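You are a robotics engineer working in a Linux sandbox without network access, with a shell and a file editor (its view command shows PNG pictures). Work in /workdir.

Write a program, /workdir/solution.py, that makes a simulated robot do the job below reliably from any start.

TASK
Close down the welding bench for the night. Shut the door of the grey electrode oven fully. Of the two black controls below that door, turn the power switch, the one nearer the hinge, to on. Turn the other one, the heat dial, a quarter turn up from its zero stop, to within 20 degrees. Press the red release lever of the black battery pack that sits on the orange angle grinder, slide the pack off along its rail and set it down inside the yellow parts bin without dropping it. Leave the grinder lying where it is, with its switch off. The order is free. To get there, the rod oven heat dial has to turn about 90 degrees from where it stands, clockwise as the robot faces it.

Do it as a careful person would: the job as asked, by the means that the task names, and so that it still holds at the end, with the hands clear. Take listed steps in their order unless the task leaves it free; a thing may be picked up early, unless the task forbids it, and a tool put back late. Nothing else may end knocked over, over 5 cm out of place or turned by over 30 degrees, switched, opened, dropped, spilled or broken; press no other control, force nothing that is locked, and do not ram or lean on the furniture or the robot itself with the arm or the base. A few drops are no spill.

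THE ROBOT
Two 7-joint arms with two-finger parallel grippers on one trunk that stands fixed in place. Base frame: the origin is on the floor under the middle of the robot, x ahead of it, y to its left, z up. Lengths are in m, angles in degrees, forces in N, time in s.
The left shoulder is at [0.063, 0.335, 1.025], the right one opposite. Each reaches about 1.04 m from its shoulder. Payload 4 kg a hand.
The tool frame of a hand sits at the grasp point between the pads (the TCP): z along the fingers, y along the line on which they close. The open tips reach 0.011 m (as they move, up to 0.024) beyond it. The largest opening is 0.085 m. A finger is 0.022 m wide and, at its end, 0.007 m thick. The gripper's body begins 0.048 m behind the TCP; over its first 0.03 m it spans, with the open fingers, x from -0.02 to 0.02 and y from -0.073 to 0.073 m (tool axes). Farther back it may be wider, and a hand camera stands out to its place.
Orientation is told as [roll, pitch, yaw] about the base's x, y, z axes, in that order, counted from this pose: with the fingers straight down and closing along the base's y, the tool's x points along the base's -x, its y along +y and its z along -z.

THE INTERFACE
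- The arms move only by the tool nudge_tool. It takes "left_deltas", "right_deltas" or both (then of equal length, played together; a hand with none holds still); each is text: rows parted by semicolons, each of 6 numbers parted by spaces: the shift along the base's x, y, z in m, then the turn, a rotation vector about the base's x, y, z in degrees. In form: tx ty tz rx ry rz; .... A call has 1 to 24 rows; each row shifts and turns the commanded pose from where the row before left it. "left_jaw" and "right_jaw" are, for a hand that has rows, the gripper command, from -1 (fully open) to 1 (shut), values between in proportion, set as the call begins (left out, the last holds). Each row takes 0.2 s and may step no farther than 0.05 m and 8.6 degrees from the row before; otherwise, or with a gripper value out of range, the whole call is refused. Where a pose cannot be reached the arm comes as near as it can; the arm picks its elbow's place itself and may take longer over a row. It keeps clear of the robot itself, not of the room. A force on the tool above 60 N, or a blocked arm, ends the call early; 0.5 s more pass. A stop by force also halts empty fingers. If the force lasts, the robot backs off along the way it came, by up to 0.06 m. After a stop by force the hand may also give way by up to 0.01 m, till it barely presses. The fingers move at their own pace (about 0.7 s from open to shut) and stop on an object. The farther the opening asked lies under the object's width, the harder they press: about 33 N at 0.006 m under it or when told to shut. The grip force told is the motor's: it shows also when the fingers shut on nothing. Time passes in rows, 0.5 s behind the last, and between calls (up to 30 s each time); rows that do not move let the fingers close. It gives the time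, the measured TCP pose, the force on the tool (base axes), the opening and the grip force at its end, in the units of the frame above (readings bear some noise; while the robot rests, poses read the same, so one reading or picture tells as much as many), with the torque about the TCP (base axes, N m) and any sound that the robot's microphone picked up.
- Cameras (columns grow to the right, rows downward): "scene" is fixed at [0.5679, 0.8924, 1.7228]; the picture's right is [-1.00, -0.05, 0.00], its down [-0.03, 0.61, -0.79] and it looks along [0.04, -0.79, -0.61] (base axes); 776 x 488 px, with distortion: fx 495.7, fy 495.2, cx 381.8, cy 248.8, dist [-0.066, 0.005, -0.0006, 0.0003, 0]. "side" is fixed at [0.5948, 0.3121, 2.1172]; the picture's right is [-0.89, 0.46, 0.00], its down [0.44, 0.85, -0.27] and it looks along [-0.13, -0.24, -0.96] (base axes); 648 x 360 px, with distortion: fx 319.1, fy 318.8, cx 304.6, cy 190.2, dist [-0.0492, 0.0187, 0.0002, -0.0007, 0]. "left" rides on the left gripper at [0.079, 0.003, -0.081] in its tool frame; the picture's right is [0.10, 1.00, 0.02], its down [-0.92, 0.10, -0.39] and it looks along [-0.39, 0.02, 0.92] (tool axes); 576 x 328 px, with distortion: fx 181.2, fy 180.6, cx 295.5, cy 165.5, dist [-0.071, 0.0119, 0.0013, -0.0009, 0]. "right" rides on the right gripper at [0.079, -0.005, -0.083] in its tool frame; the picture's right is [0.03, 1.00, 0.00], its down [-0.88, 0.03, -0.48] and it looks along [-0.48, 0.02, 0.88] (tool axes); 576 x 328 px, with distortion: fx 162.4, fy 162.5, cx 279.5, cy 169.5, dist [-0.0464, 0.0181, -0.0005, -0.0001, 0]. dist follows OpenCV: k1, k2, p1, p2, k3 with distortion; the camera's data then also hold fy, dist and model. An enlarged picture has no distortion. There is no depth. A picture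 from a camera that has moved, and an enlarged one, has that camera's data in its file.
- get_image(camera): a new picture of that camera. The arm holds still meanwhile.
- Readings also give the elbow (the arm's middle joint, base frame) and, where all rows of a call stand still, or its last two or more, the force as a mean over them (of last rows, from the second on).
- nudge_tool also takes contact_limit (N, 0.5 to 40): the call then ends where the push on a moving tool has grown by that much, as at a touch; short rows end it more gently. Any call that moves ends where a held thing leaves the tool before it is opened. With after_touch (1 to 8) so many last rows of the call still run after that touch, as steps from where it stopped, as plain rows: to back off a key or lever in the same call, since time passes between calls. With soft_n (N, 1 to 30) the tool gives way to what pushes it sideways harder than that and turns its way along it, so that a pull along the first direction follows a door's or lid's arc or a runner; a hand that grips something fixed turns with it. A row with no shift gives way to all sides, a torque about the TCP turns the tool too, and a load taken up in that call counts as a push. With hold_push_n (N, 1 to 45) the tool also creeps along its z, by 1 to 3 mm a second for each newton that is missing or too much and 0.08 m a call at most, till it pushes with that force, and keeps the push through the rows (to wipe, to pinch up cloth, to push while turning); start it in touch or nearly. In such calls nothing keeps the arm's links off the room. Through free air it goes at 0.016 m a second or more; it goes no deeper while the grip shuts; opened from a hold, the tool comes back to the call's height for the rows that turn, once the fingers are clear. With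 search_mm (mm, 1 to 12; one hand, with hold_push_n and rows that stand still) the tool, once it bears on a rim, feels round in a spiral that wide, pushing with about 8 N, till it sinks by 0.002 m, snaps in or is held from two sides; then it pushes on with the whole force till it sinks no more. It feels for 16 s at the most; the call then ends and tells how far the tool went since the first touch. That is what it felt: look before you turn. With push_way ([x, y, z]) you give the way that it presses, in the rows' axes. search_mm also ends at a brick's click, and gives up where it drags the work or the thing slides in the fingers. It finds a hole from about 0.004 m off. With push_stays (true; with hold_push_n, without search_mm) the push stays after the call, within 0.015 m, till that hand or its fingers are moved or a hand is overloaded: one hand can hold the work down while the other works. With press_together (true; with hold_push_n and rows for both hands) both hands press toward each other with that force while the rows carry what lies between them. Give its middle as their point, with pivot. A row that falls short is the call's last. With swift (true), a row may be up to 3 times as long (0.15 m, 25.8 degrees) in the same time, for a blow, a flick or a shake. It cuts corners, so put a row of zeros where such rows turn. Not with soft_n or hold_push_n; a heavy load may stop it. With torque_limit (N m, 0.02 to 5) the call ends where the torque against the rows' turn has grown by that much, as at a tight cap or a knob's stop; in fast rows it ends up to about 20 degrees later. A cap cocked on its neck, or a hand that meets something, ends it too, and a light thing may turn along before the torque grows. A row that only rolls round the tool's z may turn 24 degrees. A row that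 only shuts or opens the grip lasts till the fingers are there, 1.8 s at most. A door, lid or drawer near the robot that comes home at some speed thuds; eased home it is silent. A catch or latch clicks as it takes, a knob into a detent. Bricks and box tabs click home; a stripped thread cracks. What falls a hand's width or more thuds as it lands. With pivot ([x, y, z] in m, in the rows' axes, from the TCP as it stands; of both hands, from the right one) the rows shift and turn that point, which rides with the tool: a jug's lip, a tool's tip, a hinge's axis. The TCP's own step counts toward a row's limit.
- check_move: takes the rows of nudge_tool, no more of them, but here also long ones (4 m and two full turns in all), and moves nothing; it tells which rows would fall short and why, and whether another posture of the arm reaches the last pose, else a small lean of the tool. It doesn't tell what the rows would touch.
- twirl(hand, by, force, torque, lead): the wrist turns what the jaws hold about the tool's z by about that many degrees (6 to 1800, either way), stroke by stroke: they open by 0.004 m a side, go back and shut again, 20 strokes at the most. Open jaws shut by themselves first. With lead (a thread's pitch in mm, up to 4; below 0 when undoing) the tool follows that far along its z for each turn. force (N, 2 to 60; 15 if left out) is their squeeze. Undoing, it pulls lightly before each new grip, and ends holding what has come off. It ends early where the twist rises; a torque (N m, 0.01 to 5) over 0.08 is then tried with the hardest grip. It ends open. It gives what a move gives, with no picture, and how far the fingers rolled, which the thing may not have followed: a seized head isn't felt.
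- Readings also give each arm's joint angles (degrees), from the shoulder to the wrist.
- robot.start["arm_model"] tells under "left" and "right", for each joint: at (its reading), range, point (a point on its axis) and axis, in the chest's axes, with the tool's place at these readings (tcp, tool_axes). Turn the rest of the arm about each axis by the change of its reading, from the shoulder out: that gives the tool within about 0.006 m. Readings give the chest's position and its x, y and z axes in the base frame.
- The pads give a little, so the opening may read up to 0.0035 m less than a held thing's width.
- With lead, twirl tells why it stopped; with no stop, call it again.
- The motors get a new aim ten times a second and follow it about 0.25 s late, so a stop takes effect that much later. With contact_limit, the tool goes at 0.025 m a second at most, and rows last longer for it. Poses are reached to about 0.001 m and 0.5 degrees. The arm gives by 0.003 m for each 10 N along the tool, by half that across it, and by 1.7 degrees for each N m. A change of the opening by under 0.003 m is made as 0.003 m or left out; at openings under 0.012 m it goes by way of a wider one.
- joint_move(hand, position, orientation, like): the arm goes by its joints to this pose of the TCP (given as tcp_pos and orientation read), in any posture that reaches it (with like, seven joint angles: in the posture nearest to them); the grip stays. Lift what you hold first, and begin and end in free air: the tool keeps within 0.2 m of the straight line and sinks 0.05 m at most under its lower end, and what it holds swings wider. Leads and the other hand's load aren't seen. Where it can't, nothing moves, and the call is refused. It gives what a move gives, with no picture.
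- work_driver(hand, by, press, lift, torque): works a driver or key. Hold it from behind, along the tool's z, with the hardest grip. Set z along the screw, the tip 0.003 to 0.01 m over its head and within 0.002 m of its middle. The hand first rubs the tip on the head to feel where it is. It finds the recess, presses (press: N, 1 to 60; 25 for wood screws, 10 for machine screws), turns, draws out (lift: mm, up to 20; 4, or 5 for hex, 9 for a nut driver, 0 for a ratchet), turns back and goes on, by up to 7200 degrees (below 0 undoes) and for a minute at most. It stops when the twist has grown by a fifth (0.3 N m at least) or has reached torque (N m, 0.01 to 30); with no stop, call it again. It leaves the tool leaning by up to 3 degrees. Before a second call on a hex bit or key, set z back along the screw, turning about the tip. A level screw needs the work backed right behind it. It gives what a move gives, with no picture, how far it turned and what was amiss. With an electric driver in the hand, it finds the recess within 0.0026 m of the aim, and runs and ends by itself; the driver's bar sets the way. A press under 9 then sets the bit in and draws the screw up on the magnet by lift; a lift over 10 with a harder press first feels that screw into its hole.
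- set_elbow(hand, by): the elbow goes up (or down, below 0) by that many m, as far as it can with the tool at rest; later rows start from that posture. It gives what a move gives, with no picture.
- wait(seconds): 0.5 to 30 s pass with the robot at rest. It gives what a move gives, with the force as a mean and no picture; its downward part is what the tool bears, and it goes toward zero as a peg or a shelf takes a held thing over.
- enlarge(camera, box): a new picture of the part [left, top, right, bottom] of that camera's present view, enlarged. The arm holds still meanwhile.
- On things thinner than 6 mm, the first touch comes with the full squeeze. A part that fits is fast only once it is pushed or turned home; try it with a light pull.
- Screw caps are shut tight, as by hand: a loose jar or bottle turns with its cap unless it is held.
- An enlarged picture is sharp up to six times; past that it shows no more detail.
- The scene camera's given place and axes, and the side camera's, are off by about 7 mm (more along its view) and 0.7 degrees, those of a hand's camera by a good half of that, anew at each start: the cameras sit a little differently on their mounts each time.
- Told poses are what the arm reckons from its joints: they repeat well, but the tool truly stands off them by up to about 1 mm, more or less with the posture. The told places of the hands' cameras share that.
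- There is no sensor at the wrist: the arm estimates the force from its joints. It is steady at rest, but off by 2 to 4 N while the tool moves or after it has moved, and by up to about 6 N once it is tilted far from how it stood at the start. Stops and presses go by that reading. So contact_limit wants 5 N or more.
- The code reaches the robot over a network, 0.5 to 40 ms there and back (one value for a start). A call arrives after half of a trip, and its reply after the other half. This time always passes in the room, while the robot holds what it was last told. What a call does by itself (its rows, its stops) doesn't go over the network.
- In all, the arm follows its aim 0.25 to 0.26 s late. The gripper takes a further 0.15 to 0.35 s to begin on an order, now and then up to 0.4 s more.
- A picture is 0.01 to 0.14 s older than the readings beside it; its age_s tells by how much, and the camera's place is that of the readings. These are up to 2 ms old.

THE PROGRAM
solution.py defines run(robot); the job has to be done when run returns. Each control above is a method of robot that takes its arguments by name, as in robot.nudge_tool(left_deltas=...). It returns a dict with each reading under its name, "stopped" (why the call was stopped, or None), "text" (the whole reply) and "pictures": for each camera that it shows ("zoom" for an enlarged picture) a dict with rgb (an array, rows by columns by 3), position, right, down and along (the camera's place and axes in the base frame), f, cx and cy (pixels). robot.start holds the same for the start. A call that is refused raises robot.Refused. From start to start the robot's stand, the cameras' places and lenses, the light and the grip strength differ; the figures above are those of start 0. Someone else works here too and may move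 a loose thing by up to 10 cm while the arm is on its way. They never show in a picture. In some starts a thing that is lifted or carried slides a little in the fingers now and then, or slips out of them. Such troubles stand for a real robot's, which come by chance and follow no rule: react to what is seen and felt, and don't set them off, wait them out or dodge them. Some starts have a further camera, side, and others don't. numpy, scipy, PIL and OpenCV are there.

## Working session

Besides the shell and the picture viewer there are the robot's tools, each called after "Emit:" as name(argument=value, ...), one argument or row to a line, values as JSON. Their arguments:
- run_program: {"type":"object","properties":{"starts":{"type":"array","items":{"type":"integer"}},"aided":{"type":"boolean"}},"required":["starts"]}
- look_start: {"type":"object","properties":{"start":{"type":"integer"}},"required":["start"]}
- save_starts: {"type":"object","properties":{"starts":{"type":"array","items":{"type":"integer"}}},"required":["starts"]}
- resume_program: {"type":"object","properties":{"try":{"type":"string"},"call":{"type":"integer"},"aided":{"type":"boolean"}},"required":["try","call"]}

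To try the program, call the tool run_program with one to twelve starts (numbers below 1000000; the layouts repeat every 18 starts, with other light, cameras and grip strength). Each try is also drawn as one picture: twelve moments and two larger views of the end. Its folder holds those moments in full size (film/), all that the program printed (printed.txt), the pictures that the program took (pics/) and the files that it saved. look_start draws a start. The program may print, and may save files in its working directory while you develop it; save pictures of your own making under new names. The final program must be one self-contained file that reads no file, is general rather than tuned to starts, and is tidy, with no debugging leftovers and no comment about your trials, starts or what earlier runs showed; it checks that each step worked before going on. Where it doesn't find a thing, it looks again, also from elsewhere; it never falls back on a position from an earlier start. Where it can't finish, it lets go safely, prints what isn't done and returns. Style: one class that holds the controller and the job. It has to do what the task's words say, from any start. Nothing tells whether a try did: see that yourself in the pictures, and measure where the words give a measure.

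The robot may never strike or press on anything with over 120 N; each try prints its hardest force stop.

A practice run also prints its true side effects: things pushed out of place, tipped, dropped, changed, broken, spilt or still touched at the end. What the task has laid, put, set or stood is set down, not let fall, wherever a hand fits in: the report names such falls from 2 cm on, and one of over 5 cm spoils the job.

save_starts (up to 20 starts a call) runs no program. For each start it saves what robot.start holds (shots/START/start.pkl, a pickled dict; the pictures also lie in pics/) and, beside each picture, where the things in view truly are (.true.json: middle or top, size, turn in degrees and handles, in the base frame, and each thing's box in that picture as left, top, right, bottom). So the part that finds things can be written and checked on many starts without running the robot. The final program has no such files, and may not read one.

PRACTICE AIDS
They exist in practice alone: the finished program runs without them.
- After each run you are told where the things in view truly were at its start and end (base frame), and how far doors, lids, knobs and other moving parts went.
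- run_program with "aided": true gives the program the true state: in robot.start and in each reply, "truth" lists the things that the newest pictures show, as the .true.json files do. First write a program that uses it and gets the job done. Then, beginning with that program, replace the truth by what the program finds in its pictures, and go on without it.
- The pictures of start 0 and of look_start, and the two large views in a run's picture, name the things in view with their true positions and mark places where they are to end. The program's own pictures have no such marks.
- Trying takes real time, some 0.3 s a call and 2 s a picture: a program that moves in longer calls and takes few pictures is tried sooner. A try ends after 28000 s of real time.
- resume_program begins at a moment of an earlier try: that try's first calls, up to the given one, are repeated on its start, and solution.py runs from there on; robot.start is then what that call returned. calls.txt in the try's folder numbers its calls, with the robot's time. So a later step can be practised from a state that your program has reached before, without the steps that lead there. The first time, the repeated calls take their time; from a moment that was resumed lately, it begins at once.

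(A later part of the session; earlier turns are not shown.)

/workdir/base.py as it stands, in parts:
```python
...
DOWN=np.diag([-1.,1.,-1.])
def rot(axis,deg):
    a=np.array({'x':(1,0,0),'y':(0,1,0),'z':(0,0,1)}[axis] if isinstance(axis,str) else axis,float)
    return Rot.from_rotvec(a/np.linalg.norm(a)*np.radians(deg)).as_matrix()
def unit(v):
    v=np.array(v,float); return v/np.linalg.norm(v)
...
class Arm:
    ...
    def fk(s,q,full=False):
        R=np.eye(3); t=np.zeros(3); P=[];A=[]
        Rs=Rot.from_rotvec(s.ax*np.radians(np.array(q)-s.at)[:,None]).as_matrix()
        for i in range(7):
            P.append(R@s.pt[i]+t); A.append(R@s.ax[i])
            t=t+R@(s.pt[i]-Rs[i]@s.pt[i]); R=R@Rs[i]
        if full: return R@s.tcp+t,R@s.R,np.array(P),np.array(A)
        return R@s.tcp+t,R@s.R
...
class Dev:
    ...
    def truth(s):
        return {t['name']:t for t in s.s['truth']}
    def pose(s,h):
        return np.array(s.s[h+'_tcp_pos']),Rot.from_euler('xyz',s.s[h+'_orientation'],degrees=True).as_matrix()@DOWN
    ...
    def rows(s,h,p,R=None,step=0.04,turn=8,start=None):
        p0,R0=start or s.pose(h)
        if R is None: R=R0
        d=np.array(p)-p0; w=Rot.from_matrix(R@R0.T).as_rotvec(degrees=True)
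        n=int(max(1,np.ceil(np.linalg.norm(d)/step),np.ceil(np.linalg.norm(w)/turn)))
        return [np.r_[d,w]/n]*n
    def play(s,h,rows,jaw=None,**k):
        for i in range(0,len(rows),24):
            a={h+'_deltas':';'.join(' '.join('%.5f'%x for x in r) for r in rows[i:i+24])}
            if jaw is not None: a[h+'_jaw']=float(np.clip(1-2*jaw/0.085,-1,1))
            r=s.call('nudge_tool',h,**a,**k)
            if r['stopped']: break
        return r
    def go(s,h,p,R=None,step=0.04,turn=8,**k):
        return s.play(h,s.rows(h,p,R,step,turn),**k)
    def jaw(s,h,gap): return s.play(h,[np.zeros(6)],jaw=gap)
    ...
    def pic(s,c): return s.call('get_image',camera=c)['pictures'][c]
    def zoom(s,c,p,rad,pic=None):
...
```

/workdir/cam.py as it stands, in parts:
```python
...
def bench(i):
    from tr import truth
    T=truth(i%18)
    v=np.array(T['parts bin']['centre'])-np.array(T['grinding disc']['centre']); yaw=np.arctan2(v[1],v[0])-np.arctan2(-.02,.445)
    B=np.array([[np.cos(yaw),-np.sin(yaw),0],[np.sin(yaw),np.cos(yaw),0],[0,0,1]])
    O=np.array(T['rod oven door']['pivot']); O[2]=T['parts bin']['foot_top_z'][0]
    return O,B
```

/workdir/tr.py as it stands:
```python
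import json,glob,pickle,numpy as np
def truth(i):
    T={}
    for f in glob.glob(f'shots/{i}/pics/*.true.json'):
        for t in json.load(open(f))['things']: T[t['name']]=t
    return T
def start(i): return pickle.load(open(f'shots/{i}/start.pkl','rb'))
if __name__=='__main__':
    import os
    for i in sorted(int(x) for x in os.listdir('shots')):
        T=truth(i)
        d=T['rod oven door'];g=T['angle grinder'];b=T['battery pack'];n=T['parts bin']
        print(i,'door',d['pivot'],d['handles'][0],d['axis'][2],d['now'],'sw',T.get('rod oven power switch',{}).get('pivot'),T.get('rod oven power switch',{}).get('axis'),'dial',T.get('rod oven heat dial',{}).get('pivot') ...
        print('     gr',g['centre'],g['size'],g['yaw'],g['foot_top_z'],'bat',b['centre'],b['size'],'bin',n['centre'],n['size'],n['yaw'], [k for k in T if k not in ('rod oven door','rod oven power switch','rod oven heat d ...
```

View /workdir/tmp/a.png

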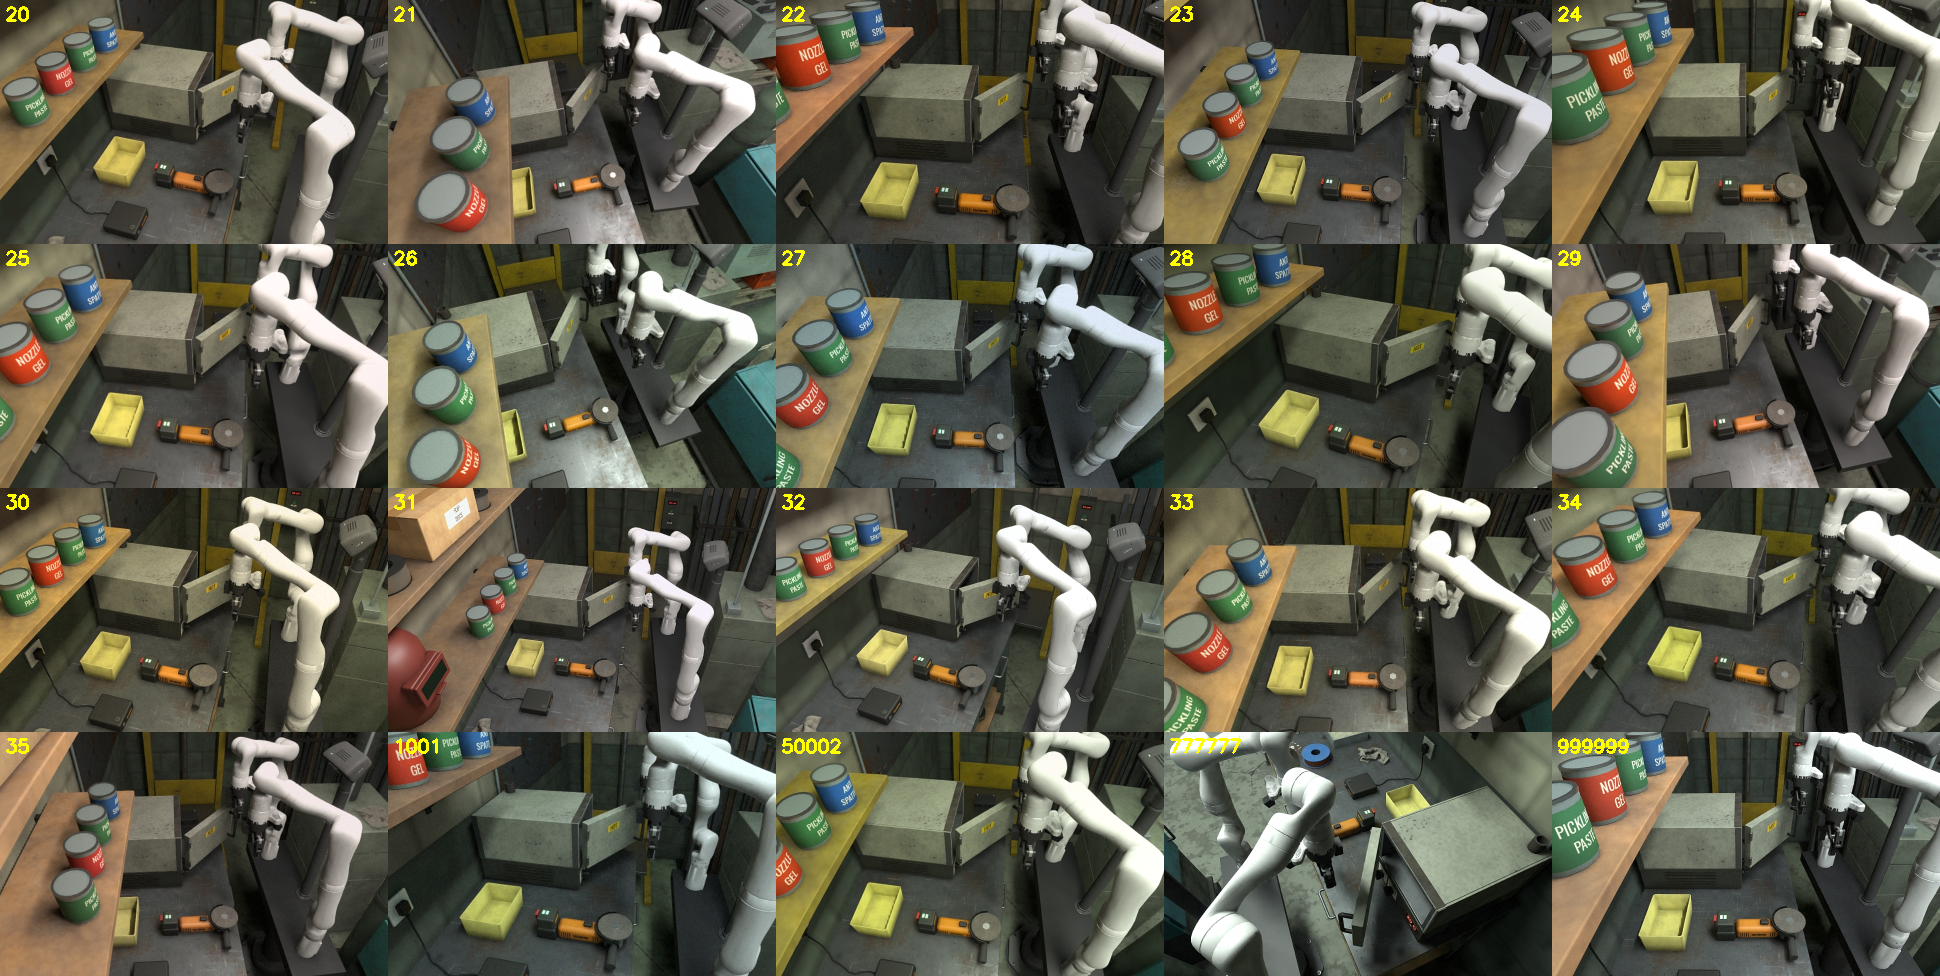

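Emit:
run_program(
  starts=[2,3,4,5,6,7],
  aided=true,
)

```text
start 2: the program ran to its end; ended at 14 s after 10 calls; force stops 0; side effects: pack is still touched; pack release is still touched; picture: runs/008_start2/film.png
truly, at the start (base frame, m): rod oven door middle [0.511, -0.187, 1.114], turned to 35.0 degrees (shut 0.0, open 110.0); rod oven power switch middle [0.604, -0.075, 0.953], turned to -0.0 degrees (shut 0.0, open 90.0); rod oven heat dial middle [0.614, -0.155, 0.953], turned to -0.0 degrees (shut 0.0, open 120.0); angle grinder middle [0.532, 0.238, 0.933], turned -173.0 degrees; battery pack middle [0.647, 0.221, 0.965], turned -173.0 degrees; parts bin middle [0.863, 0.226, 0.937], turned -173.0 degrees; grinding disc middle [0.418, 0.195, 0.969], turned to 0.0 degrees (shut 0.0, open 360.0); angle grinder switch middle [0.508, 0.205, 0.961], slid to 0.0 (shut 0.0, open 0.012); first battery pack release middle [0.685, 0.225, 0.973], turned to -0.0 degrees (shut 0.0, open 14.0)
truly, at the end (base frame, m): rod oven door middle [0.511, -0.187, 1.114], turned to 35.0 degrees (shut 0.0, open 110.0); rod oven power switch middle [0.604, -0.075, 0.953], turned to -0.0 degrees (shut 0.0, open 90.0); rod oven heat dial middle [0.614, -0.155, 0.953], turned to -0.0 degrees (shut 0.0, open 120.0); angle grinder middle [0.533, 0.237, 0.933], turned -174.0 degrees; battery pack middle [0.649, 0.22, 0.974], turned -174.0 degrees; parts bin middle [0.863, 0.226, 0.937], turned -173.0 degrees; first battery pack release middle [0.684, 0.224, 0.981], turned to 14.0 degrees (shut 0.0, open 14.0); angle grinder switch middle [0.509, 0.205, 0.961], slid to 0.0 (shut 0.0, open 0.012); grinding disc middle [0.419, 0.195, 0.969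], turned to -0.0 degrees (shut 0.0, open 360.0); battery charger middle [0.698, 0.458, 0.917], turned -83.0 degrees; welding bench fourth drawer middle [0.547, -0.046, 0.775], slid to 0.0 (shut 0.0, open 0.34); battery charger cord middle [0.936, 0.45, 0.931]; welding bench third drawer middle [0.484, 0.513, 0.775], slid to 0.0 (shut 0.0, open 0.34); battery charger plug middle [1.025, 0.435, 1.092], turned -83.0 degrees; electrode bundle middle [0.823, -0.172, 1.047], turned -173.0 degrees
truly, parts that move: rod oven door turns from 0 (shut) to 110 (open) degrees: 35 at the start, 35 to 35 on the way, 35 at the end; rod oven power switch turns from 0 (shut) to 90 (open) degrees: -0 at the start, -0 to -0 on the way, -0 at the end; rod oven heat dial turns from 0 (shut) to 120 (open) degrees: -0 at the start, -0 to -0 on the way, -0 at the end; grinding disc turns from 0 (shut) to 360 (open) degrees: 0 at the start, 0 to 0 on the way, -0 at the end; angle grinder switch slides from 0 (shut) to 12 (open) mm: 0 at the start, 0 to 0 on the way, 0 at the end; first battery pack release turns from 0 (shut) to 14 (open) degrees: -0 at the start, -0 to 14 on the way, 14 at the end; welding bench third drawer slides from 0 (shut) to 340 (open) mm: 0 at the start, 0 to 0 on the way, 0 at the end; welding bench fourth drawer slides from 0 (shut) to 340 (open) mm: 0 at the start, 0 to 0 on the way, 0 at the end
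[(1, -0.5), (1, -5.3), (1, -6.8), (1, -13.1), (10, -5.8), 'pop']

start 3: the program ran to its end; ended at 12 s after 9 calls; force stops 0; side effects: pack is still touched; pack release is still touched; picture: runs/008_start3/film.png
truly, at the start (base frame, m): rod oven door middle [0.471, -0.034, 1.121], turned to 40.0 degrees (shut 0.0, open 110.0); rod oven power switch middle [0.577, 0.072, 0.96], turned to -0.0 degrees (shut 0.0, open 90.0); rod oven heat dial middle [0.586, -0.008, 0.96], turned to -0.0 degrees (shut 0.0, open 120.0); angle grinder middle [0.503, 0.384, 0.94], turned -173.0 degrees; battery pack middle [0.618, 0.368, 0.972], turned -173.0 degrees; parts bin middle [0.834, 0.373, 0.944], turned -173.0 degrees; grinding disc middle [0.39, 0.341, 0.976], turned to 0.0 degrees (shut 0.0, open 360.0); angle grinder switch middle [0.479, 0.352, 0.968], slid to 0.0 (shut 0.0, open 0.012)
truly, at the end (base frame, m): rod oven door middle [0.471, -0.034, 1.121], turned to 40.0 degrees (shut 0.0, open 110.0); rod oven power switch middle [0.577, 0.072, 0.96], turned to -0.0 degrees (shut 0.0, open 90.0); rod oven heat dial middle [0.586, -0.008, 0.96], turned to -0.0 degrees (shut 0.0, open 120.0); angle grinder middle [0.503, 0.383, 0.94], turned -174.0 degrees; battery pack middle [0.618, 0.366, 0.98], turned -173.0 degrees; parts bin middle [0.834, 0.373, 0.944], turned -173.0 degrees; first battery pack release middle [0.654, 0.37, 0.987], turned to 14.0 degrees (shut 0.0, open 14.0); angle grinder switch middle [0.479, 0.351, 0.968], slid to 0.0 (shut 0.0, open 0.012); grinding disc middle [0.39, 0.341, 0.976], turned to -0.0 degrees (shut 0.0, open 360.0); battery charger middle [0.668, 0.606, 0.924], turned -83.0 degrees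; welding bench fourth drawer middle [0.52, 0.101, 0.782], slid to 0.0 (shut 0.0, open 0.34); battery charger cord middle [0.907, 0.598, 0.938]; welding bench third drawer middle [0.454, 0.659, 0.782], slid to 0.0 (shut 0.0, open 0.34); electrode bundle middle [0.795, -0.024, 1.054], turned -173.0 degrees
truly, parts that move: rod oven door turns from 0 (shut) to 110 (open) degrees: 40 at the start, 40 to 40 on the way, 40 at the end; rod oven power switch turns from 0 (shut) to 90 (open) degrees: -0 at the start, -0 to -0 on the way, -0 at the end; rod oven heat dial turns from 0 (shut) to 120 (open) degrees: -0 at the start, -0 to -0 on the way, -0 at the end; grinding disc turns from 0 (shut) to 360 (open) degrees: 0 at the start, 0 to 0 on the way, -0 at the end; angle grinder switch slides from 0 (shut) to 12 (open) mm: 0 at the start, 0 to 0 on the way, 0 at the end; first battery pack release turns from 0 (shut) to 14 (open) degrees: -0 at the start, -0 to 14 on the way, 14 at the end; welding bench third drawer slides from 0 (shut) to 340 (open) mm: 0 at the start, 0 to 0 on the way, 0 at the end; welding bench fourth drawer slides from 0 (shut) to 340 (open) mm: 0 at the start, 0 to 0 on the way, 0 at the end
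[(0, -0.3), (0, -4.4), (1, -12.7), (8, -4.4), 'pop']

start 4: the program ran to its end; ended at 24 s after 19 calls; force stops 0; side effects: none; picture: runs/008_start4/film.png
truly, at the start (base frame, m): rod oven door middle [0.491, -0.151, 1.126], turned to 35.0 degrees (shut 0.0, open 110.0); rod oven power switch middle [0.604, -0.059, 0.966], turned to -0.0 degrees (shut 0.0, open 90.0); rod oven heat dial middle [0.597, -0.139, 0.966], turned to -0.0 degrees (shut 0.0, open 120.0); angle grinder middle [0.592, 0.262, 0.946], turned 176.0 degrees; battery pack middle [0.701, 0.224, 0.978], turned 176.0 degrees; parts bin middle [0.914, 0.187, 0.95], turned 176.0 degrees; grinding disc middle [0.472, 0.242, 0.982], turned to 0.0 degrees (shut 0.0, open 360.0); angle grinder switch middle [0.562, 0.235, 0.974], slid to 0.0 (shut 0.0, open 0.012)
truly, at the end (base frame, m): rod oven door middle [0.491, -0.151, 1.126], turned to 35.0 degrees (shut 0.0, open 110.0); rod oven power switch middle [0.604, -0.059, 0.966], turned to -0.0 degrees (shut 0.0, open 90.0); rod oven heat dial middle [0.597, -0.139, 0.966], turned to -0.0 degrees (shut 0.0, open 120.0); angle grinder middle [0.592, 0.262, 0.946], turned 176.0 degrees; battery pack middle [0.701, 0.224, 0.978], turned 176.0 degrees; parts bin middle [0.914, 0.187, 0.95], turned 176.0 degrees; first battery pack release middle [0.739, 0.221, 0.986], turned to -0.0 degrees (shut 0.0, open 14.0); angle grinder switch middle [0.562, 0.235, 0.974], slid to 0.0 (shut 0.0, open 0.012); grinding disc middle [0.472, 0.242, 0.982], turned to 0.0 degrees (shut 0.0, open 360.0); battery charger middle [0.797, 0.447, 0.93], turned -94.0 degrees; welding bench fourth drawer middle [0.553, -0.019, 0.787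], slid to 0.0 (shut 0.0, open 0.34); battery charger cord middle [1.029, 0.394, 0.944]; welding bench third drawer middle [0.597, 0.542, 0.787], slid to 0.0 (shut 0.0, open 0.34)
truly, parts that move: rod oven door turns from 0 (shut) to 110 (open) degrees: 35 at the start, 35 to 35 on the way, 35 at the end; rod oven power switch turns from 0 (shut) to 90 (open) degrees: -0 at the start, -0 to -0 on the way, -0 at the end; rod oven heat dial turns from 0 (shut) to 120 (open) degrees: -0 at the start, -0 to -0 on the way, -0 at the end; grinding disc turns from 0 (shut) to 360 (open) degrees: 0 at the start, 0 to 0 on the way, 0 at the end; angle grinder switch slides from 0 (shut) to 12 (open) mm: 0 at the start, 0 to 0 on the way, 0 at the end; first battery pack release turns from 0 (shut) to 14 (open) degrees: -0 at the start, -0 to -0 on the way, -0 at the end; welding bench third drawer slides from 0 (shut) to 340 (open) mm: 0 at the start, 0 to 0 on the way, 0 at the end; welding bench fourth drawer slides from 0 (shut) to 340 (open) mm: 0 at the start, 0 to 0 on the way, 0 at the end
[(64, 1.6), (66, 1.8), (68, 1.6), (70, 1.3), (70, 1.1), (72, 1.6), (74, 1.5), (76, 0.9), (78, 1.5), (78, 2.0), (80, 2.5), (82, 1.3), (83, 0.5), (85, 0.7)]

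start 5: the program ran to its end; ended at 23 s after 19 calls; force stops 0; side effects: pack is still touched; picture: runs/008_start5/film.png
truly, at the start (base frame, m): rod oven door middle [0.49, -0.068, 1.119], turned to 39.1 degrees (shut 0.0, open 110.0); rod oven power switch middle [0.606, 0.025, 0.958], turned to -0.0 degrees (shut 0.0, open 90.0); rod oven heat dial middle [0.606, -0.055, 0.958], turned to -0.0 degrees (shut 0.0, open 120.0); angle grinder middle [0.571, 0.344, 0.938], turned 180.0 degrees; battery pack middle [0.683, 0.314, 0.97], turned 180.0 degrees; parts bin middle [0.898, 0.293, 0.942], turned 180.0 degrees; grinding disc middle [0.453, 0.315, 0.974], turned to 0.0 degrees (shut 0.0, open 360.0); angle grinder switch middle [0.543, 0.315, 0.966], slid to 0.0 (shut 0.0, open 0.012)
truly, at the end (base frame, m): rod oven door middle [0.49, -0.068, 1.119], turned to 39.1 degrees (shut 0.0, open 110.0); rod oven power switch middle [0.606, 0.025, 0.958], turned to -0.0 degrees (shut 0.0, open 90.0); rod oven heat dial middle [0.606, -0.055, 0.958], turned to -0.0 degrees (shut 0.0, open 120.0); angle grinder middle [0.563, 0.339, 0.938], turned 180.0 degrees; battery pack middle [0.675, 0.309, 0.97], turned 180.0 degrees; parts bin middle [0.898, 0.293, 0.942], turned 180.0 degrees; first battery pack release middle [0.713, 0.308, 0.978], turned to -0.0 degrees (shut 0.0, open 14.0); angle grinder switch middle [0.535, 0.31, 0.966], slid to 0.0 (shut 0.0, open 0.012); grinding disc middle [0.445, 0.311, 0.974], turned to 0.0 degrees (shut 0.0, open 360.0); battery charger middle [0.762, 0.544, 0.922], turned -90.0 degrees; welding bench fourth drawer middle [0.553, 0.061, 0.78], slid to 0.0 (shut 0.0, open 0.34); battery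 charger cord middle [0.997, 0.508, 0.936]; welding bench third drawer middle [0.555, 0.624, 0.78], slid to 0.0 (shut 0.0, open 0.34); electrode bundle middle [0.811, -0.096, 1.052], turned 180.0 degrees
truly, parts that move: rod oven door turns from 0 (shut) to 110 (open) degrees: 39.1 at the start, 39.1 to 39.1 on the way, 39.1 at the end; rod oven power switch turns from 0 (shut) to 90 (open) degrees: -0 at the start, -0 to -0 on the way, -0 at the end; rod oven heat dial turns from 0 (shut) to 120 (open) degrees: -0 at the start, -0 to -0 on the way, -0 at the end; grinding disc turns from 0 (shut) to 360 (open) degrees: 0 at the start, 0 to 0.1 on the way, 0 at the end; angle grinder switch slides from 0 (shut) to 12 (open) mm: 0 at the start, 0 to 0 on the way, 0 at the end; first battery pack release turns from 0 (shut) to 14 (open) degrees: -0 at the start, -0 to -0 on the way, -0 at the end; welding bench third drawer slides from 0 (shut) to 340 (open) mm: 0 at the start, 0 to 0 on the way, 0 at the end; welding bench fourth drawer slides from 0 (shut) to 340 (open) mm: 0 at the start, 0 to 0 on the way, 0 at the end
[(22, 29.7), (22, 26.5), (22, 25.3), (22, 21.8), (22, 18.7), (22, 16.3), (23, 16.2), (23, 13.8), (23, 12.2), (33, 15.6), (40, 17.8), (41, 15.9), (41, 14.4), (41, 12.5)]

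start 6: the program ran to its end; ended at 25 s after 19 calls; force stops 0; side effects: none; picture: runs/008_start6/film.png
truly, at the start (base frame, m): rod oven door middle [0.475, -0.084, 1.118], turned to 35.0 degrees (shut 0.0, open 110.0); rod oven power switch middle [0.589, 0.006, 0.958], turned to -0.0 degrees (shut 0.0, open 90.0); rod oven heat dial middle [0.582, -0.073, 0.957], turned to -0.0 degrees (shut 0.0, open 120.0); angle grinder middle [0.581, 0.327, 0.938], turned 175.0 degrees; battery pack middle [0.691, 0.288, 0.97], turned 175.0 degrees; parts bin middle [0.903, 0.248, 0.942], turned 175.0 degrees; grinding disc middle [0.462, 0.309, 0.974], turned to 0.0 degrees (shut 0.0, open 360.0); angle grinder switch middle [0.551, 0.301, 0.966], slid to 0.0 (shut 0.0, open 0.012)
truly, at the end (base frame, m): rod oven door middle [0.475, -0.084, 1.118], turned to 35.0 degrees (shut 0.0, open 110.0); rod oven power switch middle [0.589, 0.006, 0.958], turned to -0.0 degrees (shut 0.0, open 90.0); rod oven heat dial middle [0.582, -0.073, 0.957], turned to -0.0 degrees (shut 0.0, open 120.0); angle grinder middle [0.581, 0.327, 0.938], turned 175.0 degrees; battery pack middle [0.691, 0.288, 0.97], turned 175.0 degrees; parts bin middle [0.903, 0.248, 0.942], turned 175.0 degrees; first battery pack release middle [0.728, 0.284, 0.978], turned to -0.0 degrees (shut 0.0, open 14.0); angle grinder switch middle [0.551, 0.301, 0.966], slid to 0.0 (shut 0.0, open 0.012); grinding disc middle [0.462, 0.309, 0.974], turned to 0.0 degrees (shut 0.0, open 360.0); battery charger middle [0.789, 0.51, 0.922], turned -95.0 degrees; welding bench fourth drawer middle [0.539, 0.047, 0.779], slid to 0.0 (shut 0.0, open 0.34); battery charger cord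 middle [1.02, 0.454, 0.935]; welding bench third drawer middle [0.59, 0.607, 0.779], slid to 0.0 (shut 0.0, open 0.34)
truly, parts that move: rod oven door turns from 0 (shut) to 110 (open) degrees: 35 at the start, 35 to 35 on the way, 35 at the end; rod oven power switch turns from 0 (shut) to 90 (open) degrees: -0 at the start, -0 to -0 on the way, -0 at the end; rod oven heat dial turns from 0 (shut) to 120 (open) degrees: -0 at the start, -0 to -0 on the way, -0 at the end; grinding disc turns from 0 (shut) to 360 (open) degrees: 0 at the start, 0 to 0 on the way, 0 at the end; angle grinder switch slides from 0 (shut) to 12 (open) mm: 0 at the start, 0 to 0 on the way, 0 at the end; first battery pack release turns from 0 (shut) to 14 (open) degrees: -0 at the start, -0 to -0 on the way, -0 at the end; welding bench third drawer slides from 0 (shut) to 340 (open) mm: 0 at the start, 0 to 0 on the way, 0 at the end; welding bench fourth drawer slides from 0 (shut) to 340 (open) mm: 0 at the start, 0 to 0 on the way, 0 at the end
[(61, -0.8), (62, 0.0), (64, -0.5), (66, -1.7), (67, -1.1), (69, -1.2), (70, -2.0), (72, -0.3), (75, -0.8), (75, -0.4), (76, 0.0), (78, -0.4), (80, -0.6), (82, 0.2)]

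start 7: the program ran to its end; ended at 12 s after 9 calls; force stops 0; side effects: pack is still touched; pack release is still touched; picture: runs/008_start7/film.png
truly, at the start (base frame, m): rod oven door middle [0.443, -0.224, 1.126], turned to 35.0 degrees (shut 0.0, open 110.0); rod oven power switch middle [0.557, -0.133, 0.966], turned to -0.0 degrees (shut 0.0, open 90.0); rod oven heat dial middle [0.55, -0.213, 0.966], turned to -0.0 degrees (shut 0.0, open 120.0); angle grinder middle [0.547, 0.188, 0.946], turned 175.0 degrees; battery pack middle [0.657, 0.149, 0.978], turned 175.0 degrees; parts bin middle [0.869, 0.111, 0.95], turned 175.0 degrees; grinding disc middle [0.428, 0.169, 0.982], turned to 0.0 degrees (shut 0.0, open 360.0); angle grinder switch middle [0.517, 0.161, 0.974], slid to 0.0 (shut 0.0, open 0.012); first battery pack release middle [0.694, 0.146, 0.986], turned to -0.0 degrees (shut 0.0, open 14.0)
truly, at the end (base frame, m): rod oven door middle [0.443, -0.224, 1.126], turned to 35.0 degrees (shut 0.0, open 110.0); rod oven power switch middle [0.557, -0.133, 0.966], turned to -0.0 degrees (shut 0.0, open 90.0); rod oven heat dial middle [0.55, -0.213, 0.966], turned to -0.0 degrees (shut 0.0, open 120.0); angle grinder middle [0.547, 0.187, 0.946], turned 175.0 degrees; battery pack middle [0.657, 0.147, 0.986], turned 175.0 degrees; parts bin middle [0.869, 0.111, 0.95], turned 175.0 degrees; first battery pack release middle [0.692, 0.144, 0.993], turned to 14.0 degrees (shut 0.0, open 14.0); angle grinder switch middle [0.517, 0.16, 0.974], slid to 0.0 (shut 0.0, open 0.012); grinding disc middle [0.427, 0.169, 0.982], turned to -0.0 degrees (shut 0.0, open 360.0); battery charger middle [0.753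, 0.372, 0.93], turned -95.0 degrees; welding bench fourth drawer middle [0.507, -0.093, 0.787], slid to 0.0 (shut 0.0, open 0.34); battery charger cord middle [0.985, 0.317, 0.944]; welding bench third drawer middle [0.554, 0.468, 0.787], slid to 0.0 (shut 0.0, open 0.34); electrode bundle middle [0.752, -0.27, 1.06], turned 175.0 degrees
truly, parts that move: rod oven door turns from 0 (shut) to 110 (open) degrees: 35 at the start, 35 to 35 on the way, 35 at the end; rod oven power switch turns from 0 (shut) to 90 (open) degrees: -0 at the start, -0 to -0 on the way, -0 at the end; rod oven heat dial turns from 0 (shut) to 120 (open) degrees: -0 at the start, -0 to -0 on the way, -0 at the end; grinding disc turns from 0 (shut) to 360 (open) degrees: 0 at the start, 0 to 0 on the way, -0 at the end; angle grinder switch slides from 0 (shut) to 12 (open) mm: 0 at the start, 0 to 0 on the way, 0 at the end; first battery pack release turns from 0 (shut) to 14 (open) degrees: -0 at the start, -0 to 14 on the way, 14 at the end; welding bench third drawer slides from 0 (shut) to 340 (open) mm: 0 at the start, 0 to 0 on the way, 0 at the end; welding bench fourth drawer slides from 0 (shut) to 340 (open) mm: 0 at the start, 0 to 0 on the way, 0 at the end
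[(1, -3.2), (1, -6.5), (1, -13.9), (9, -5.3), 'pop']
```

```bash
cd /workdir; cat >> base.py <<'E'
def grasp_R(tau,psi,th):
    t,p,h=np.radians([tau,psi,th]); n=unit([1,np.tan(p),-np.tan(t)])
    a=p+np.arccos(np.tan(t)*np.cos(p)/np.tan(h)); z=-np.array([np.sin(h)*np.cos(a),np.sin(h)*np.sin(a),np.cos(h)])
    return np.column_stack([np.cross(-n,z),-n,z])
E
python3 -c "
from base import *
from tr import *
from cam import bench
for i in range(18):
    s=start(i);A=Arm(s['arm_model']['left'],np.array(s['chest position']));O,B=bench(i)
    g=O+B@[.098,.243,.081]; o=[]
    for par in ((14,0,37),(11,0,40),(12,8,38),(12,12,38),(12,16,38)):
        R=B@grasp_R(*par)
        o.append([round(float(np.linalg.norm(p-R[:,2]*.3095-A.pt[1])),3) for p in (g,g+[0,0,.035])])
    print(i,o,np.round((A.pt[1]-O)@B,3), np.round((np.array([.063,-.335,1.025])-O)@B,3))
q=A.at.copy()
for j4 in (2,10,15,20,30):
    q[3]=j4; P=A.fk(q,True)[2]; print(j4,np.linalg.norm(P[5]-P[1]))
"
cat > e1.py <<'E'
def run(robot):
    d=Dev(robot); T=d.truth()
    ax=T['angle grinder switch']['axis']; B=rot('z',np.degrees(np.arctan2(-ax[1],-ax[0])))
    O=np.array(T['rod oven door']['pivot']); O[2]=T['parts bin']['foot_top_z'][0]
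    W=lambda *p: O+B@np.array(p)
    pack=np.array(T['battery pack']['centre'])
    h='left'
    import io,contextlib
    out=[]
    def show(tag):
        r=dict(d.s); d.pic('left'); T=d.truth()
        b,g,l=(T.get(k,{}) for k in ('battery pack','angle grinder','first battery pack release'))
        out.append(f"{tag} F{r['left_wrist_force']} gap {r['left_finger_gap']} {b.get('centre')} {b.get('yaw')} {b.get('tilt')} g {g.get('tilt')} lever {l.get('now')} {d.s.pop('heard','')}")
        return np.array(b['centre'])
    with contextlib.redirect_stdout(io.StringIO()):
        d.go(h,W(-.05,.25,.25),B@rot('z',90)@DOWN)
        for par in ((12,20,38),(12,12,38),(9,12,38),(9,0,38),(6,0,38),(0,0,38)):
            R=B@grasp_R(*par)
            g=pack+B@np.array([.003,0.003,0.009 if par[0] else .011])
            d.go(h,g-R[:,2]*.05,R)
            d.go(h,g,R,step=.02)
            d.jaw(h,0)
            pack=show(par)
            if par[0]==0:
                for k in range(7):
                    r=d.play(h,[np.r_[0,0,.001,0,0,0]]*2); show('pull')
            else:
                d.jaw(h,.085)
                d.go(h,g-R[:,2]*.05,R)
    print('\n'.join(out))
E
cat base.py e1.py > solution.py
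```

```text
0 [[0.711, 0.722], [0.697, 0.708], [0.679, 0.69], [0.666, 0.677], [0.653, 0.665]] [-0.511  0.302  0.121] [-0.554 -0.367  0.121]
1 [[0.66, 0.671], [0.644, 0.655], [0.625, 0.638], [0.613, 0.625], [0.599, 0.612]] [-0.465  0.364  0.124] [-0.472 -0.306  0.124]
2 [[0.662, 0.673], [0.644, 0.655], [0.626, 0.638], [0.613, 0.625], [0.6, 0.612]] [-0.473  0.419  0.133] [-0.549 -0.246  0.133]
3 [[0.669, 0.68], [0.656, 0.667], [0.637, 0.649], [0.625, 0.637], [0.612, 0.625]] [-0.46   0.271  0.126] [-0.539 -0.394  0.126]
4 [[0.75, 0.76], [0.735, 0.746], [0.717, 0.728], [0.704, 0.715], [0.691, 0.702]] [-0.551  0.3    0.12 ] [-0.498 -0.367  0.12 ]
5 [[0.732, 0.742], [0.719, 0.729], [0.7, 0.711], [0.688, 0.699], [0.675, 0.686]] [-0.526  0.257  0.128] [-0.522 -0.412  0.128]
6 [[0.746, 0.757], [0.734, 0.744], [0.716, 0.726], [0.703, 0.714], [0.69, 0.701]] [-0.534  0.229  0.128] [-0.473 -0.438  0.128]
7 [[0.706, 0.717], [0.69, 0.701], [0.671, 0.683], [0.658, 0.67], [0.645, 0.657]] [-0.513  0.374  0.12 ] [-0.456 -0.293  0.12 ]
8 [[0.695, 0.707], [0.681, 0.692], [0.663, 0.675], [0.65, 0.663], [0.637, 0.65]] [-0.491  0.298  0.115] [-0.512 -0.371  0.115]
9 [[0.737, 0.747], [0.723, 0.733], [0.705, 0.715], [0.692, 0.702], [0.679, 0.689]] [-0.536  0.273  0.133] [-0.472 -0.393  0.133]
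10 [[0.668, 0.679], [0.654, 0.664], [0.635, 0.647], [0.623, 0.634], [0.61, 0.621]] [-0.469  0.305  0.135] [-0.552 -0.357  0.135]
11 [[0.681, 0.692], [0.666, 0.677], [0.648, 0.659], [0.635, 0.647], [0.622, 0.634]] [-0.483  0.318  0.128] [-0.512 -0.35   0.128]
12 [[0.722, 0.733], [0.708, 0.718], [0.689, 0.7], [0.676, 0.687], [0.663, 0.674]] [-0.525  0.311  0.126] [-0.508 -0.359  0.126]
13 [[0.755, 0.765], [0.741, 0.751], [0.722, 0.733], [0.709, 0.72], [0.696, 0.707]] [-0.554  0.292  0.117] [-0.485 -0.374  0.117]
14 [[0.677, 0.689], [0.663, 0.675], [0.645, 0.658], [0.633, 0.645], [0.62, 0.633]] [-0.469  0.281  0.116] [-0.542 -0.382  0.116]
15 [[0.673, 0.684], [0.657, 0.669], [0.639, 0.651], [0.626, 0.639], [0.613, 0.626]] [-0.474  0.34   0.117] [-0.516 -0.328  0.117]
16 [[0.725, 0.735], [0.71, 0.72], [0.692, 0.702], [0.679, 0.69], [0.665, 0.677]] [-0.528  0.307  0.129] [-0.493 -0.362  0.129]
17 [[0.724, 0.734], [0.71, 0.72], [0.691, 0.702], [0.679, 0.689], [0.665, 0.676]] [-0.528  0.297  0.135] [-0.505 -0.372  0.135]
2 0.7349402026610491
10 0.7323178427727648
15 0.7289042412920816
20 0.7241333470363315
30 0.7105611736852206
```

Emit:
run_program(
  starts=[1],
  aided=true,
)

```text
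start 1: the program ran to its end; ended at 44 s after 49 calls; force stops 0; side effects: pack is still touched; pack release is still touched; picture: runs/009_start1/film.png
truly, at the start (base frame, m): rod oven door middle [0.448, -0.175, 1.122], turned to 35.0 degrees (shut 0.0, open 110.0); rod oven power switch middle [0.552, -0.074, 0.962], turned to -0.0 degrees (shut 0.0, open 90.0); rod oven heat dial middle [0.553, -0.154, 0.962], turned to -0.0 degrees (shut 0.0, open 120.0); angle grinder middle [0.512, 0.245, 0.942], turned -179.0 degrees; battery pack middle [0.625, 0.217, 0.974], turned -179.0 degrees; parts bin middle [0.84, 0.199, 0.946], turned -179.0 degrees; grinding disc middle [0.395, 0.214, 0.978], turned to 0.0 degrees (shut 0.0, open 360.0); angle grinder switch middle [0.485, 0.215, 0.97], slid to 0.0 (shut 0.0, open 0.012); first battery pack release middle [0.662, 0.217, 0.982], turned to -0.0 degrees (shut 0.0, open 14.0)
truly, at the end (base frame, m): rod oven door middle [0.448, -0.175, 1.122], turned to 35.0 degrees (shut 0.0, open 110.0); rod oven power switch middle [0.552, -0.074, 0.962], turned to -0.0 degrees (shut 0.0, open 90.0); rod oven heat dial middle [0.553, -0.154, 0.962], turned to -0.0 degrees (shut 0.0, open 120.0); angle grinder middle [0.514, 0.245, 0.942], turned 180.0 degrees; battery pack middle [0.625, 0.216, 0.99], turned -178.0 degrees; parts bin middle [0.84, 0.199, 0.946], turned -179.0 degrees; first battery pack release middle [0.662, 0.217, 0.998], turned to 3.4 degrees (shut 0.0, open 14.0); angle grinder switch middle [0.486, 0.215, 0.97], slid to -0.0 (shut 0.0, open 0.012); grinding disc middle [0.396, 0.216, 0.978], turned to 0.0 degrees (shut 0.0, open 360.0); battery charger middle [0.699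, 0.448, 0.926], turned -89.0 degrees; welding bench fourth drawer middle [0.498, -0.038, 0.783], slid to 0.0 (shut 0.0, open 0.34); battery charger cord middle [0.936, 0.415, 0.94]; welding bench third drawer middle [0.492, 0.524, 0.783], slid to 0.0 (shut 0.0, open 0.34)
truly, parts that move: rod oven door turns from 0 (shut) to 110 (open) degrees: 35 at the start, 35 to 35 on the way, 35 at the end; rod oven power switch turns from 0 (shut) to 90 (open) degrees: -0 at the start, -0 to -0 on the way, -0 at the end; rod oven heat dial turns from 0 (shut) to 120 (open) degrees: -0 at the start, -0 to -0 on the way, -0 at the end; grinding disc turns from 0 (shut) to 360 (open) degrees: 0 at the start, 0 to 0 on the way, 0 at the end; angle grinder switch slides from 0 (shut) to 12 (open) mm: 0 at the start, 0 to 0 on the way, -0 at the end; first battery pack release turns from 0 (shut) to 14 (open) degrees: -0 at the start, -0 to 14 on the way, 3.4 at the end; welding bench third drawer slides from 0 (shut) to 340 (open) mm: 0 at the start, 0 to 0 on the way, 0 at the end; welding bench fourth drawer slides from 0 (shut) to 340 (open) mm: 0 at the start, 0 to 0 on the way, 0 at the end
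(12, 20, 38) F[-1.0, -0.2, -0.4] gap 0.0769 [0.628, 0.216, 0.974] -179.0 0 g 0 lever 14.0 pop
(12, 12, 38) F[-6.2, 0.6, 1.7] gap 0.0735 [0.626, 0.216, 0.974] -178.0 0 g 0 lever 13.1 snap
(9, 12, 38) F[-1.9, 1.2, 1.4] gap 0.0735 [0.626, 0.216, 0.974] -178.0 0 g 0 lever 10.3 
(9, 0, 38) F[1.5, 2.2, 1.2] gap 0.0716 [0.626, 0.216, 0.974] -177.0 0 g 0 lever 11.6 
(6, 0, 38) F[1.4, 0.8, 0.4] gap 0.0719 [0.626, 0.216, 0.974] -178.0 0 g 0 lever 9.0 
(0, 0, 38) F[3.3, -1.3, 0.4] gap 0.0719 [0.626, 0.216, 0.974] -178.0 0 g 0 lever 2.9 
pull F[3.2, -0.4, -3.2] gap 0.0719 [0.626, 0.216, 0.974] -178.0 0 g 0 lever 2.9 
pull F[2.6, -1.8, -5.7] gap 0.0719 [0.625, 0.216, 0.974] -178.0 0 g 0 lever 2.9 
pull F[2.0, -0.6, -9.0] gap 0.0719 [0.625, 0.216, 0.974] -178.0 0 g 0 lever 2.9 
pull F[1.7, -1.5, -11.7] gap 0.0719 [0.624, 0.216, 0.974] -178.0 0 g 0 lever 2.9 
pull F[-2.2, -0.7, -12.9] gap 0.0719 [0.624, 0.215, 0.979] -178.0 1 g 1 lever 3.2 
pull F[-2.0, -0.5, -14.6] gap 0.0719 [0.625, 0.215, 0.98] -178.0 1 g 1 lever 3.4 
pull F[-0.3, 0.1, -0.7] gap 0.0719 [0.625, 0.216, 0.99] -178.0 1 g 0 lever 3.4 pop
```

```bash
cd /workdir; cat >> base.py <<'E'
def aim(heading,dip,roll=0):
    """tool z at heading, dip below level; roll 0: camera on top; positive clockwise seen from behind"""
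    return rot('z',heading)@rot('y',dip)@rot('x',roll)@np.array([[0,0,1.],[0,-1,0],[1,0,0]])
E
cat > e1.py <<'E'
def run(robot):
    d=Dev(robot); T=d.truth()
    ax=T['angle grinder switch']['axis']; yaw=np.degrees(np.arctan2(-ax[1],-ax[0])); B=rot('z',yaw)
    O=np.array(T['rod oven door']['pivot']); O[2]=T['parts bin']['foot_top_z'][0]
    W=lambda *p: O+B@np.array(p)
    a0=T['rod oven door']['now']
    h='left'
    def show(c='left'):
        d.pic(c); T=d.truth(); print('     ',{k[9:]:T[k]['now'] for k in T if k.startswith('rod oven') and 'now' in T[k]})
    p,R=d.pose('right'); d.go('right',p+[-.04,0,.04]); d.go('right',[.25,-.45,1.27])
    d.go(h,[.33,.15,1.24],aim(-90,90))
    d.go(h,[.33,.12,1.20],aim(-40,45))
    D=lambda a,x,r,z: O+B@rot('z',-a)@np.array([x,-r,z])
    d.go(h,D(a0,-.13,.17,.20),aim(yaw-a0,10))
    show(); d.zoom(h,D(a0,0,.17,.24),.06)
    d.go(h,D(a0,-.05,.23,.25),aim(yaw-a0,15))
    d.go(h,D(a0,-.03,.23,.25),aim(yaw-a0,15))
    st=d.pose(h); rows=[]
    for a in np.linspace(a0,6,20):
        n=(D(a,-.03,.23,.25),aim(yaw-a,15)); rows+=d.rows(h,*n,start=st); st=n
    d.play(h,[np.zeros(6)],jaw=0)
    d.play(h,rows,contact_limit=25); show()
    for k in range(12):
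        r=d.play(h,[np.r_[B[:,0]*.002,0,0,0]]*2); show()
        if r['left_wrist_force'][0]<-35: break
    d.go(h,D(0,-.13,.17,.20),aim(yaw,10)); show();  d.zoom(h,D(0,0,.17,.24),.06)
    d.go(h,W(-.10,-.09,.05),aim(yaw,12)); show();  d.zoom(h,W(.03,-.09,.06),.06)
    for y in (-.05,-.13):
        R=aim(yaw,12); g=W(.004,y,.061)
        d.go(h,g-R[:,2]*.05,R,jaw=.03); show()
        d.go(h,g,R,step=.01)
        d.jaw(h,0)
        for k in range(6):
            d.play(h,[np.r_[0,0,0,R[:,2]*5]]*3); show()
        d.zoom('scene',g-R[:,2]*.08,.1)
        d.jaw(h,.028)
        d.go(h,g-R[:,2]*.08); show()
        d.go(h,g-R[:,2]*.10,R); show()
    d.go(h,W(-.10,-.09,.05),aim(yaw,12)); show();  d.zoom(h,W(.03,-.09,.06),.06)
E
cat base.py e1.py > solution.py
```

```text
(no output)
```

Emit:
run_program(
  starts=[0],
  aided=true,
)

```text
start 0: the program ran to its end; ended at 70 s after 95 calls; force stops 2, the hardest at 62 N; side effects: none; picture: runs/010_start0/film.png
truly, at the start (base frame, m): rod oven door middle [0.498, -0.078, 1.125], turned to 41.9 degrees (shut 0.0, open 110.0); rod oven power switch middle [0.614, 0.019, 0.964], turned to -0.0 degrees (shut 0.0, open 90.0); rod oven heat dial middle [0.619, -0.061, 0.964], turned to -0.0 degrees (shut 0.0, open 120.0); angle grinder middle [0.556, 0.335, 0.945], turned -176.0 degrees; battery pack middle [0.67, 0.313, 0.977], turned -176.0 degrees; parts bin middle [0.886, 0.307, 0.949], turned -176.0 degrees; grinding disc middle [0.441, 0.298, 0.981], turned to 0.0 degrees (shut 0.0, open 360.0); angle grinder switch middle [0.531, 0.304, 0.973], slid to 0.0 (shut 0.0, open 0.012)
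truly, at the end (base frame, m): rod oven door middle [0.619, -0.104, 1.125], turned to -0.0 degrees (shut 0.0, open 110.0); rod oven power switch middle [0.614, 0.019, 0.964], turned to 2.7 degrees (shut 0.0, open 90.0); rod oven heat dial middle [0.619, -0.061, 0.964], turned to 1.0 degrees (shut 0.0, open 120.0); angle grinder middle [0.556, 0.335, 0.945], turned -176.0 degrees; battery pack middle [0.67, 0.313, 0.977], turned -176.0 degrees; parts bin middle [0.886, 0.307, 0.949], turned -176.0 degrees; welding bench fourth drawer middle [0.558, 0.051, 0.786], slid to 0.0 (shut 0.0, open 0.34); grinding disc middle [0.441, 0.298, 0.981], turned to 0.0 degrees (shut 0.0, open 360.0); angle grinder switch middle [0.531, 0.304, 0.973], slid to 0.0 (shut 0.0, open 0.012); first battery pack release middle [0.708, 0.315, 0.984], turned to -0.0 degrees (shut 0.0, open 14.0)
truly, parts that move: rod oven door turns from 0 (shut) to 110 (open) degrees: 41.9 at the start, -0 to 41.9 on the way, -0 at the end; rod oven power switch turns from 0 (shut) to 90 (open) degrees: -0 at the start, -0 to 3.4 on the way, 2.7 at the end; rod oven heat dial turns from 0 (shut) to 120 (open) degrees: -0 at the start, -0 to 1.1 on the way, 1 at the end; grinding disc turns from 0 (shut) to 360 (open) degrees: 0 at the start, 0 to 0 on the way, 0 at the end; angle grinder switch slides from 0 (shut) to 12 (open) mm: 0 at the start, 0 to 0 on the way, 0 at the end; welding bench fourth drawer slides from 0 (shut) to 340 (open) mm: 0 at the start, 0 to 0 on the way, 0 at the end; first battery pack release turns from 0 (shut) to 14 (open) degrees: -0 at the start, -0 to -0 on the way, -0 at the end
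: -0.0, 'power switch': 2.7, 'heat dial': 0.0}
nudge_tool left t 59.5 p [0.5756, -0.0645, 0.9663] o [-70.2, 58.5, 112.5] F [-8.7, 3.6, -3.0] T [-0.17, -0.31, 0.24] gap 0.03 0.9 q [50.6, 52.2, -19.8, 100.7, -69.2, -83.7, 62.5] ['stops so far: 2, the hardest at 62 N']
      {'door': -0.0, 'power switch': 2.7, 'heat dial': 1.1}
nudge_tool left t 60.7 p [0.5758, -0.0641, 0.9667] o [-76.6, 44.1, 104.3] F [-7.2, 2.6, -1.8] T [-0.18, 0.0, 0.27] gap 0.0297 0.5 q [52.0, 51.8, -17.2, 101.5, -69.1, -82.5, 76.3] ['stops so far: 2, the hardest at 62 N']
      {'door': -0.0, 'power switch': 2.7, 'heat dial': 1.1}
nudge_tool left t 61.8 p [0.5759, -0.064, 0.9668] o [-78.9, 29.6, 99.9] F [-7.2, 4.5, -1.9] T [-0.35, 0.03, 0.2] gap 0.03 0.9 q [53.2, 51.2, -15.0, 102.0, -69.4, -80.7, 90.3] ['stops so far: 2, the hardest at 62 N']
      {'door': -0.0, 'power switch': 2.7, 'heat dial': 1.0}
nudge_tool left t 63.0 p [0.577, -0.0631, 0.9678] o [-80.2, 15.1, 96.2] F [-5.8, 4.7, -2.0] T [-0.26, -0.07, 0.3] gap 0.0304 0.4 q [53.7, 50.7, -13.7, 102.9, -68.7, -79.6, 104.1] ['stops so far: 2, the hardest at 62 N']
      {'door': -0.0, 'power switch': 2.7, 'heat dial': 1.0}
nudge_tool left t 64.1 p [0.5779, -0.0639, 0.968] o [-80.4, 0.3, 93.0] F [-3.3, 2.5, -2.0] T [-0.3, -0.12, 0.04] gap 0.0304 0.1 q [54.9, 50.1, -11.3, 103.4, -68.7, -77.6, 118.3] ['stops so far: 2, the hardest at 62 N']
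      {'door': -0.0, 'power switch': 2.7, 'heat dial': 1.0}
nudge_tool left t 65.4 p [0.578, -0.0637, 0.9687] o [-80.4, 0.4, 93.1] F [-3.7, 2.8, -1.6] T [-0.3, -0.11, -0.02] gap 0.0284 0.2 q [54.9, 50.1, -11.4, 103.3, -68.8, -77.6, 118.4] ['stops so far: 2, the hardest at 62 N']
nudge_tool left t 66.3 p [0.5288, -0.0676, 0.982] o [-80.3, 0.4, 93.0] F [0.4, 0.3, -1.5] T [-0.16, -0.17, 0.02] gap 0.0277 0.1 q [58.8, 47.6, -14.0, 106.9, -73.3, -82.0, 118.1] ['stops so far: 2, the hardest at 62 N']
      {'door': -0.0, 'power switch': 2.7, 'heat dial': 1.0}
nudge_tool left t 69.2 p [0.5065, -0.0701, 0.9848] o [0.9, 78.2, -175.1] F [0.8, 1.2, -0.6] T [-0.31, 0.06, 0.02] gap 0.0277 0.0 q [55.1, 47.7, -24.0, 106.4, -75.2, -87.9, 31.6] ['stops so far: 2, the hardest at 62 N']
      {'door': -0.0, 'power switch': 2.7, 'heat dial': 1.0}
nudge_tool left t 70.2 p [0.4986, -0.0292, 0.9544] o [-1.8, 77.7, -178.0] F [1.5, 0.6, -0.8] T [-0.13, 0.05, 0.13] gap 0.0277 0.0 q [54.2, 49.0, -22.8, 114.7, -73.5, -88.8, 23.1] ['stops so far: 2, the hardest at 62 N']
      {'door': -0.0, 'power switch': 2.7, 'heat dial': 1.0}
```

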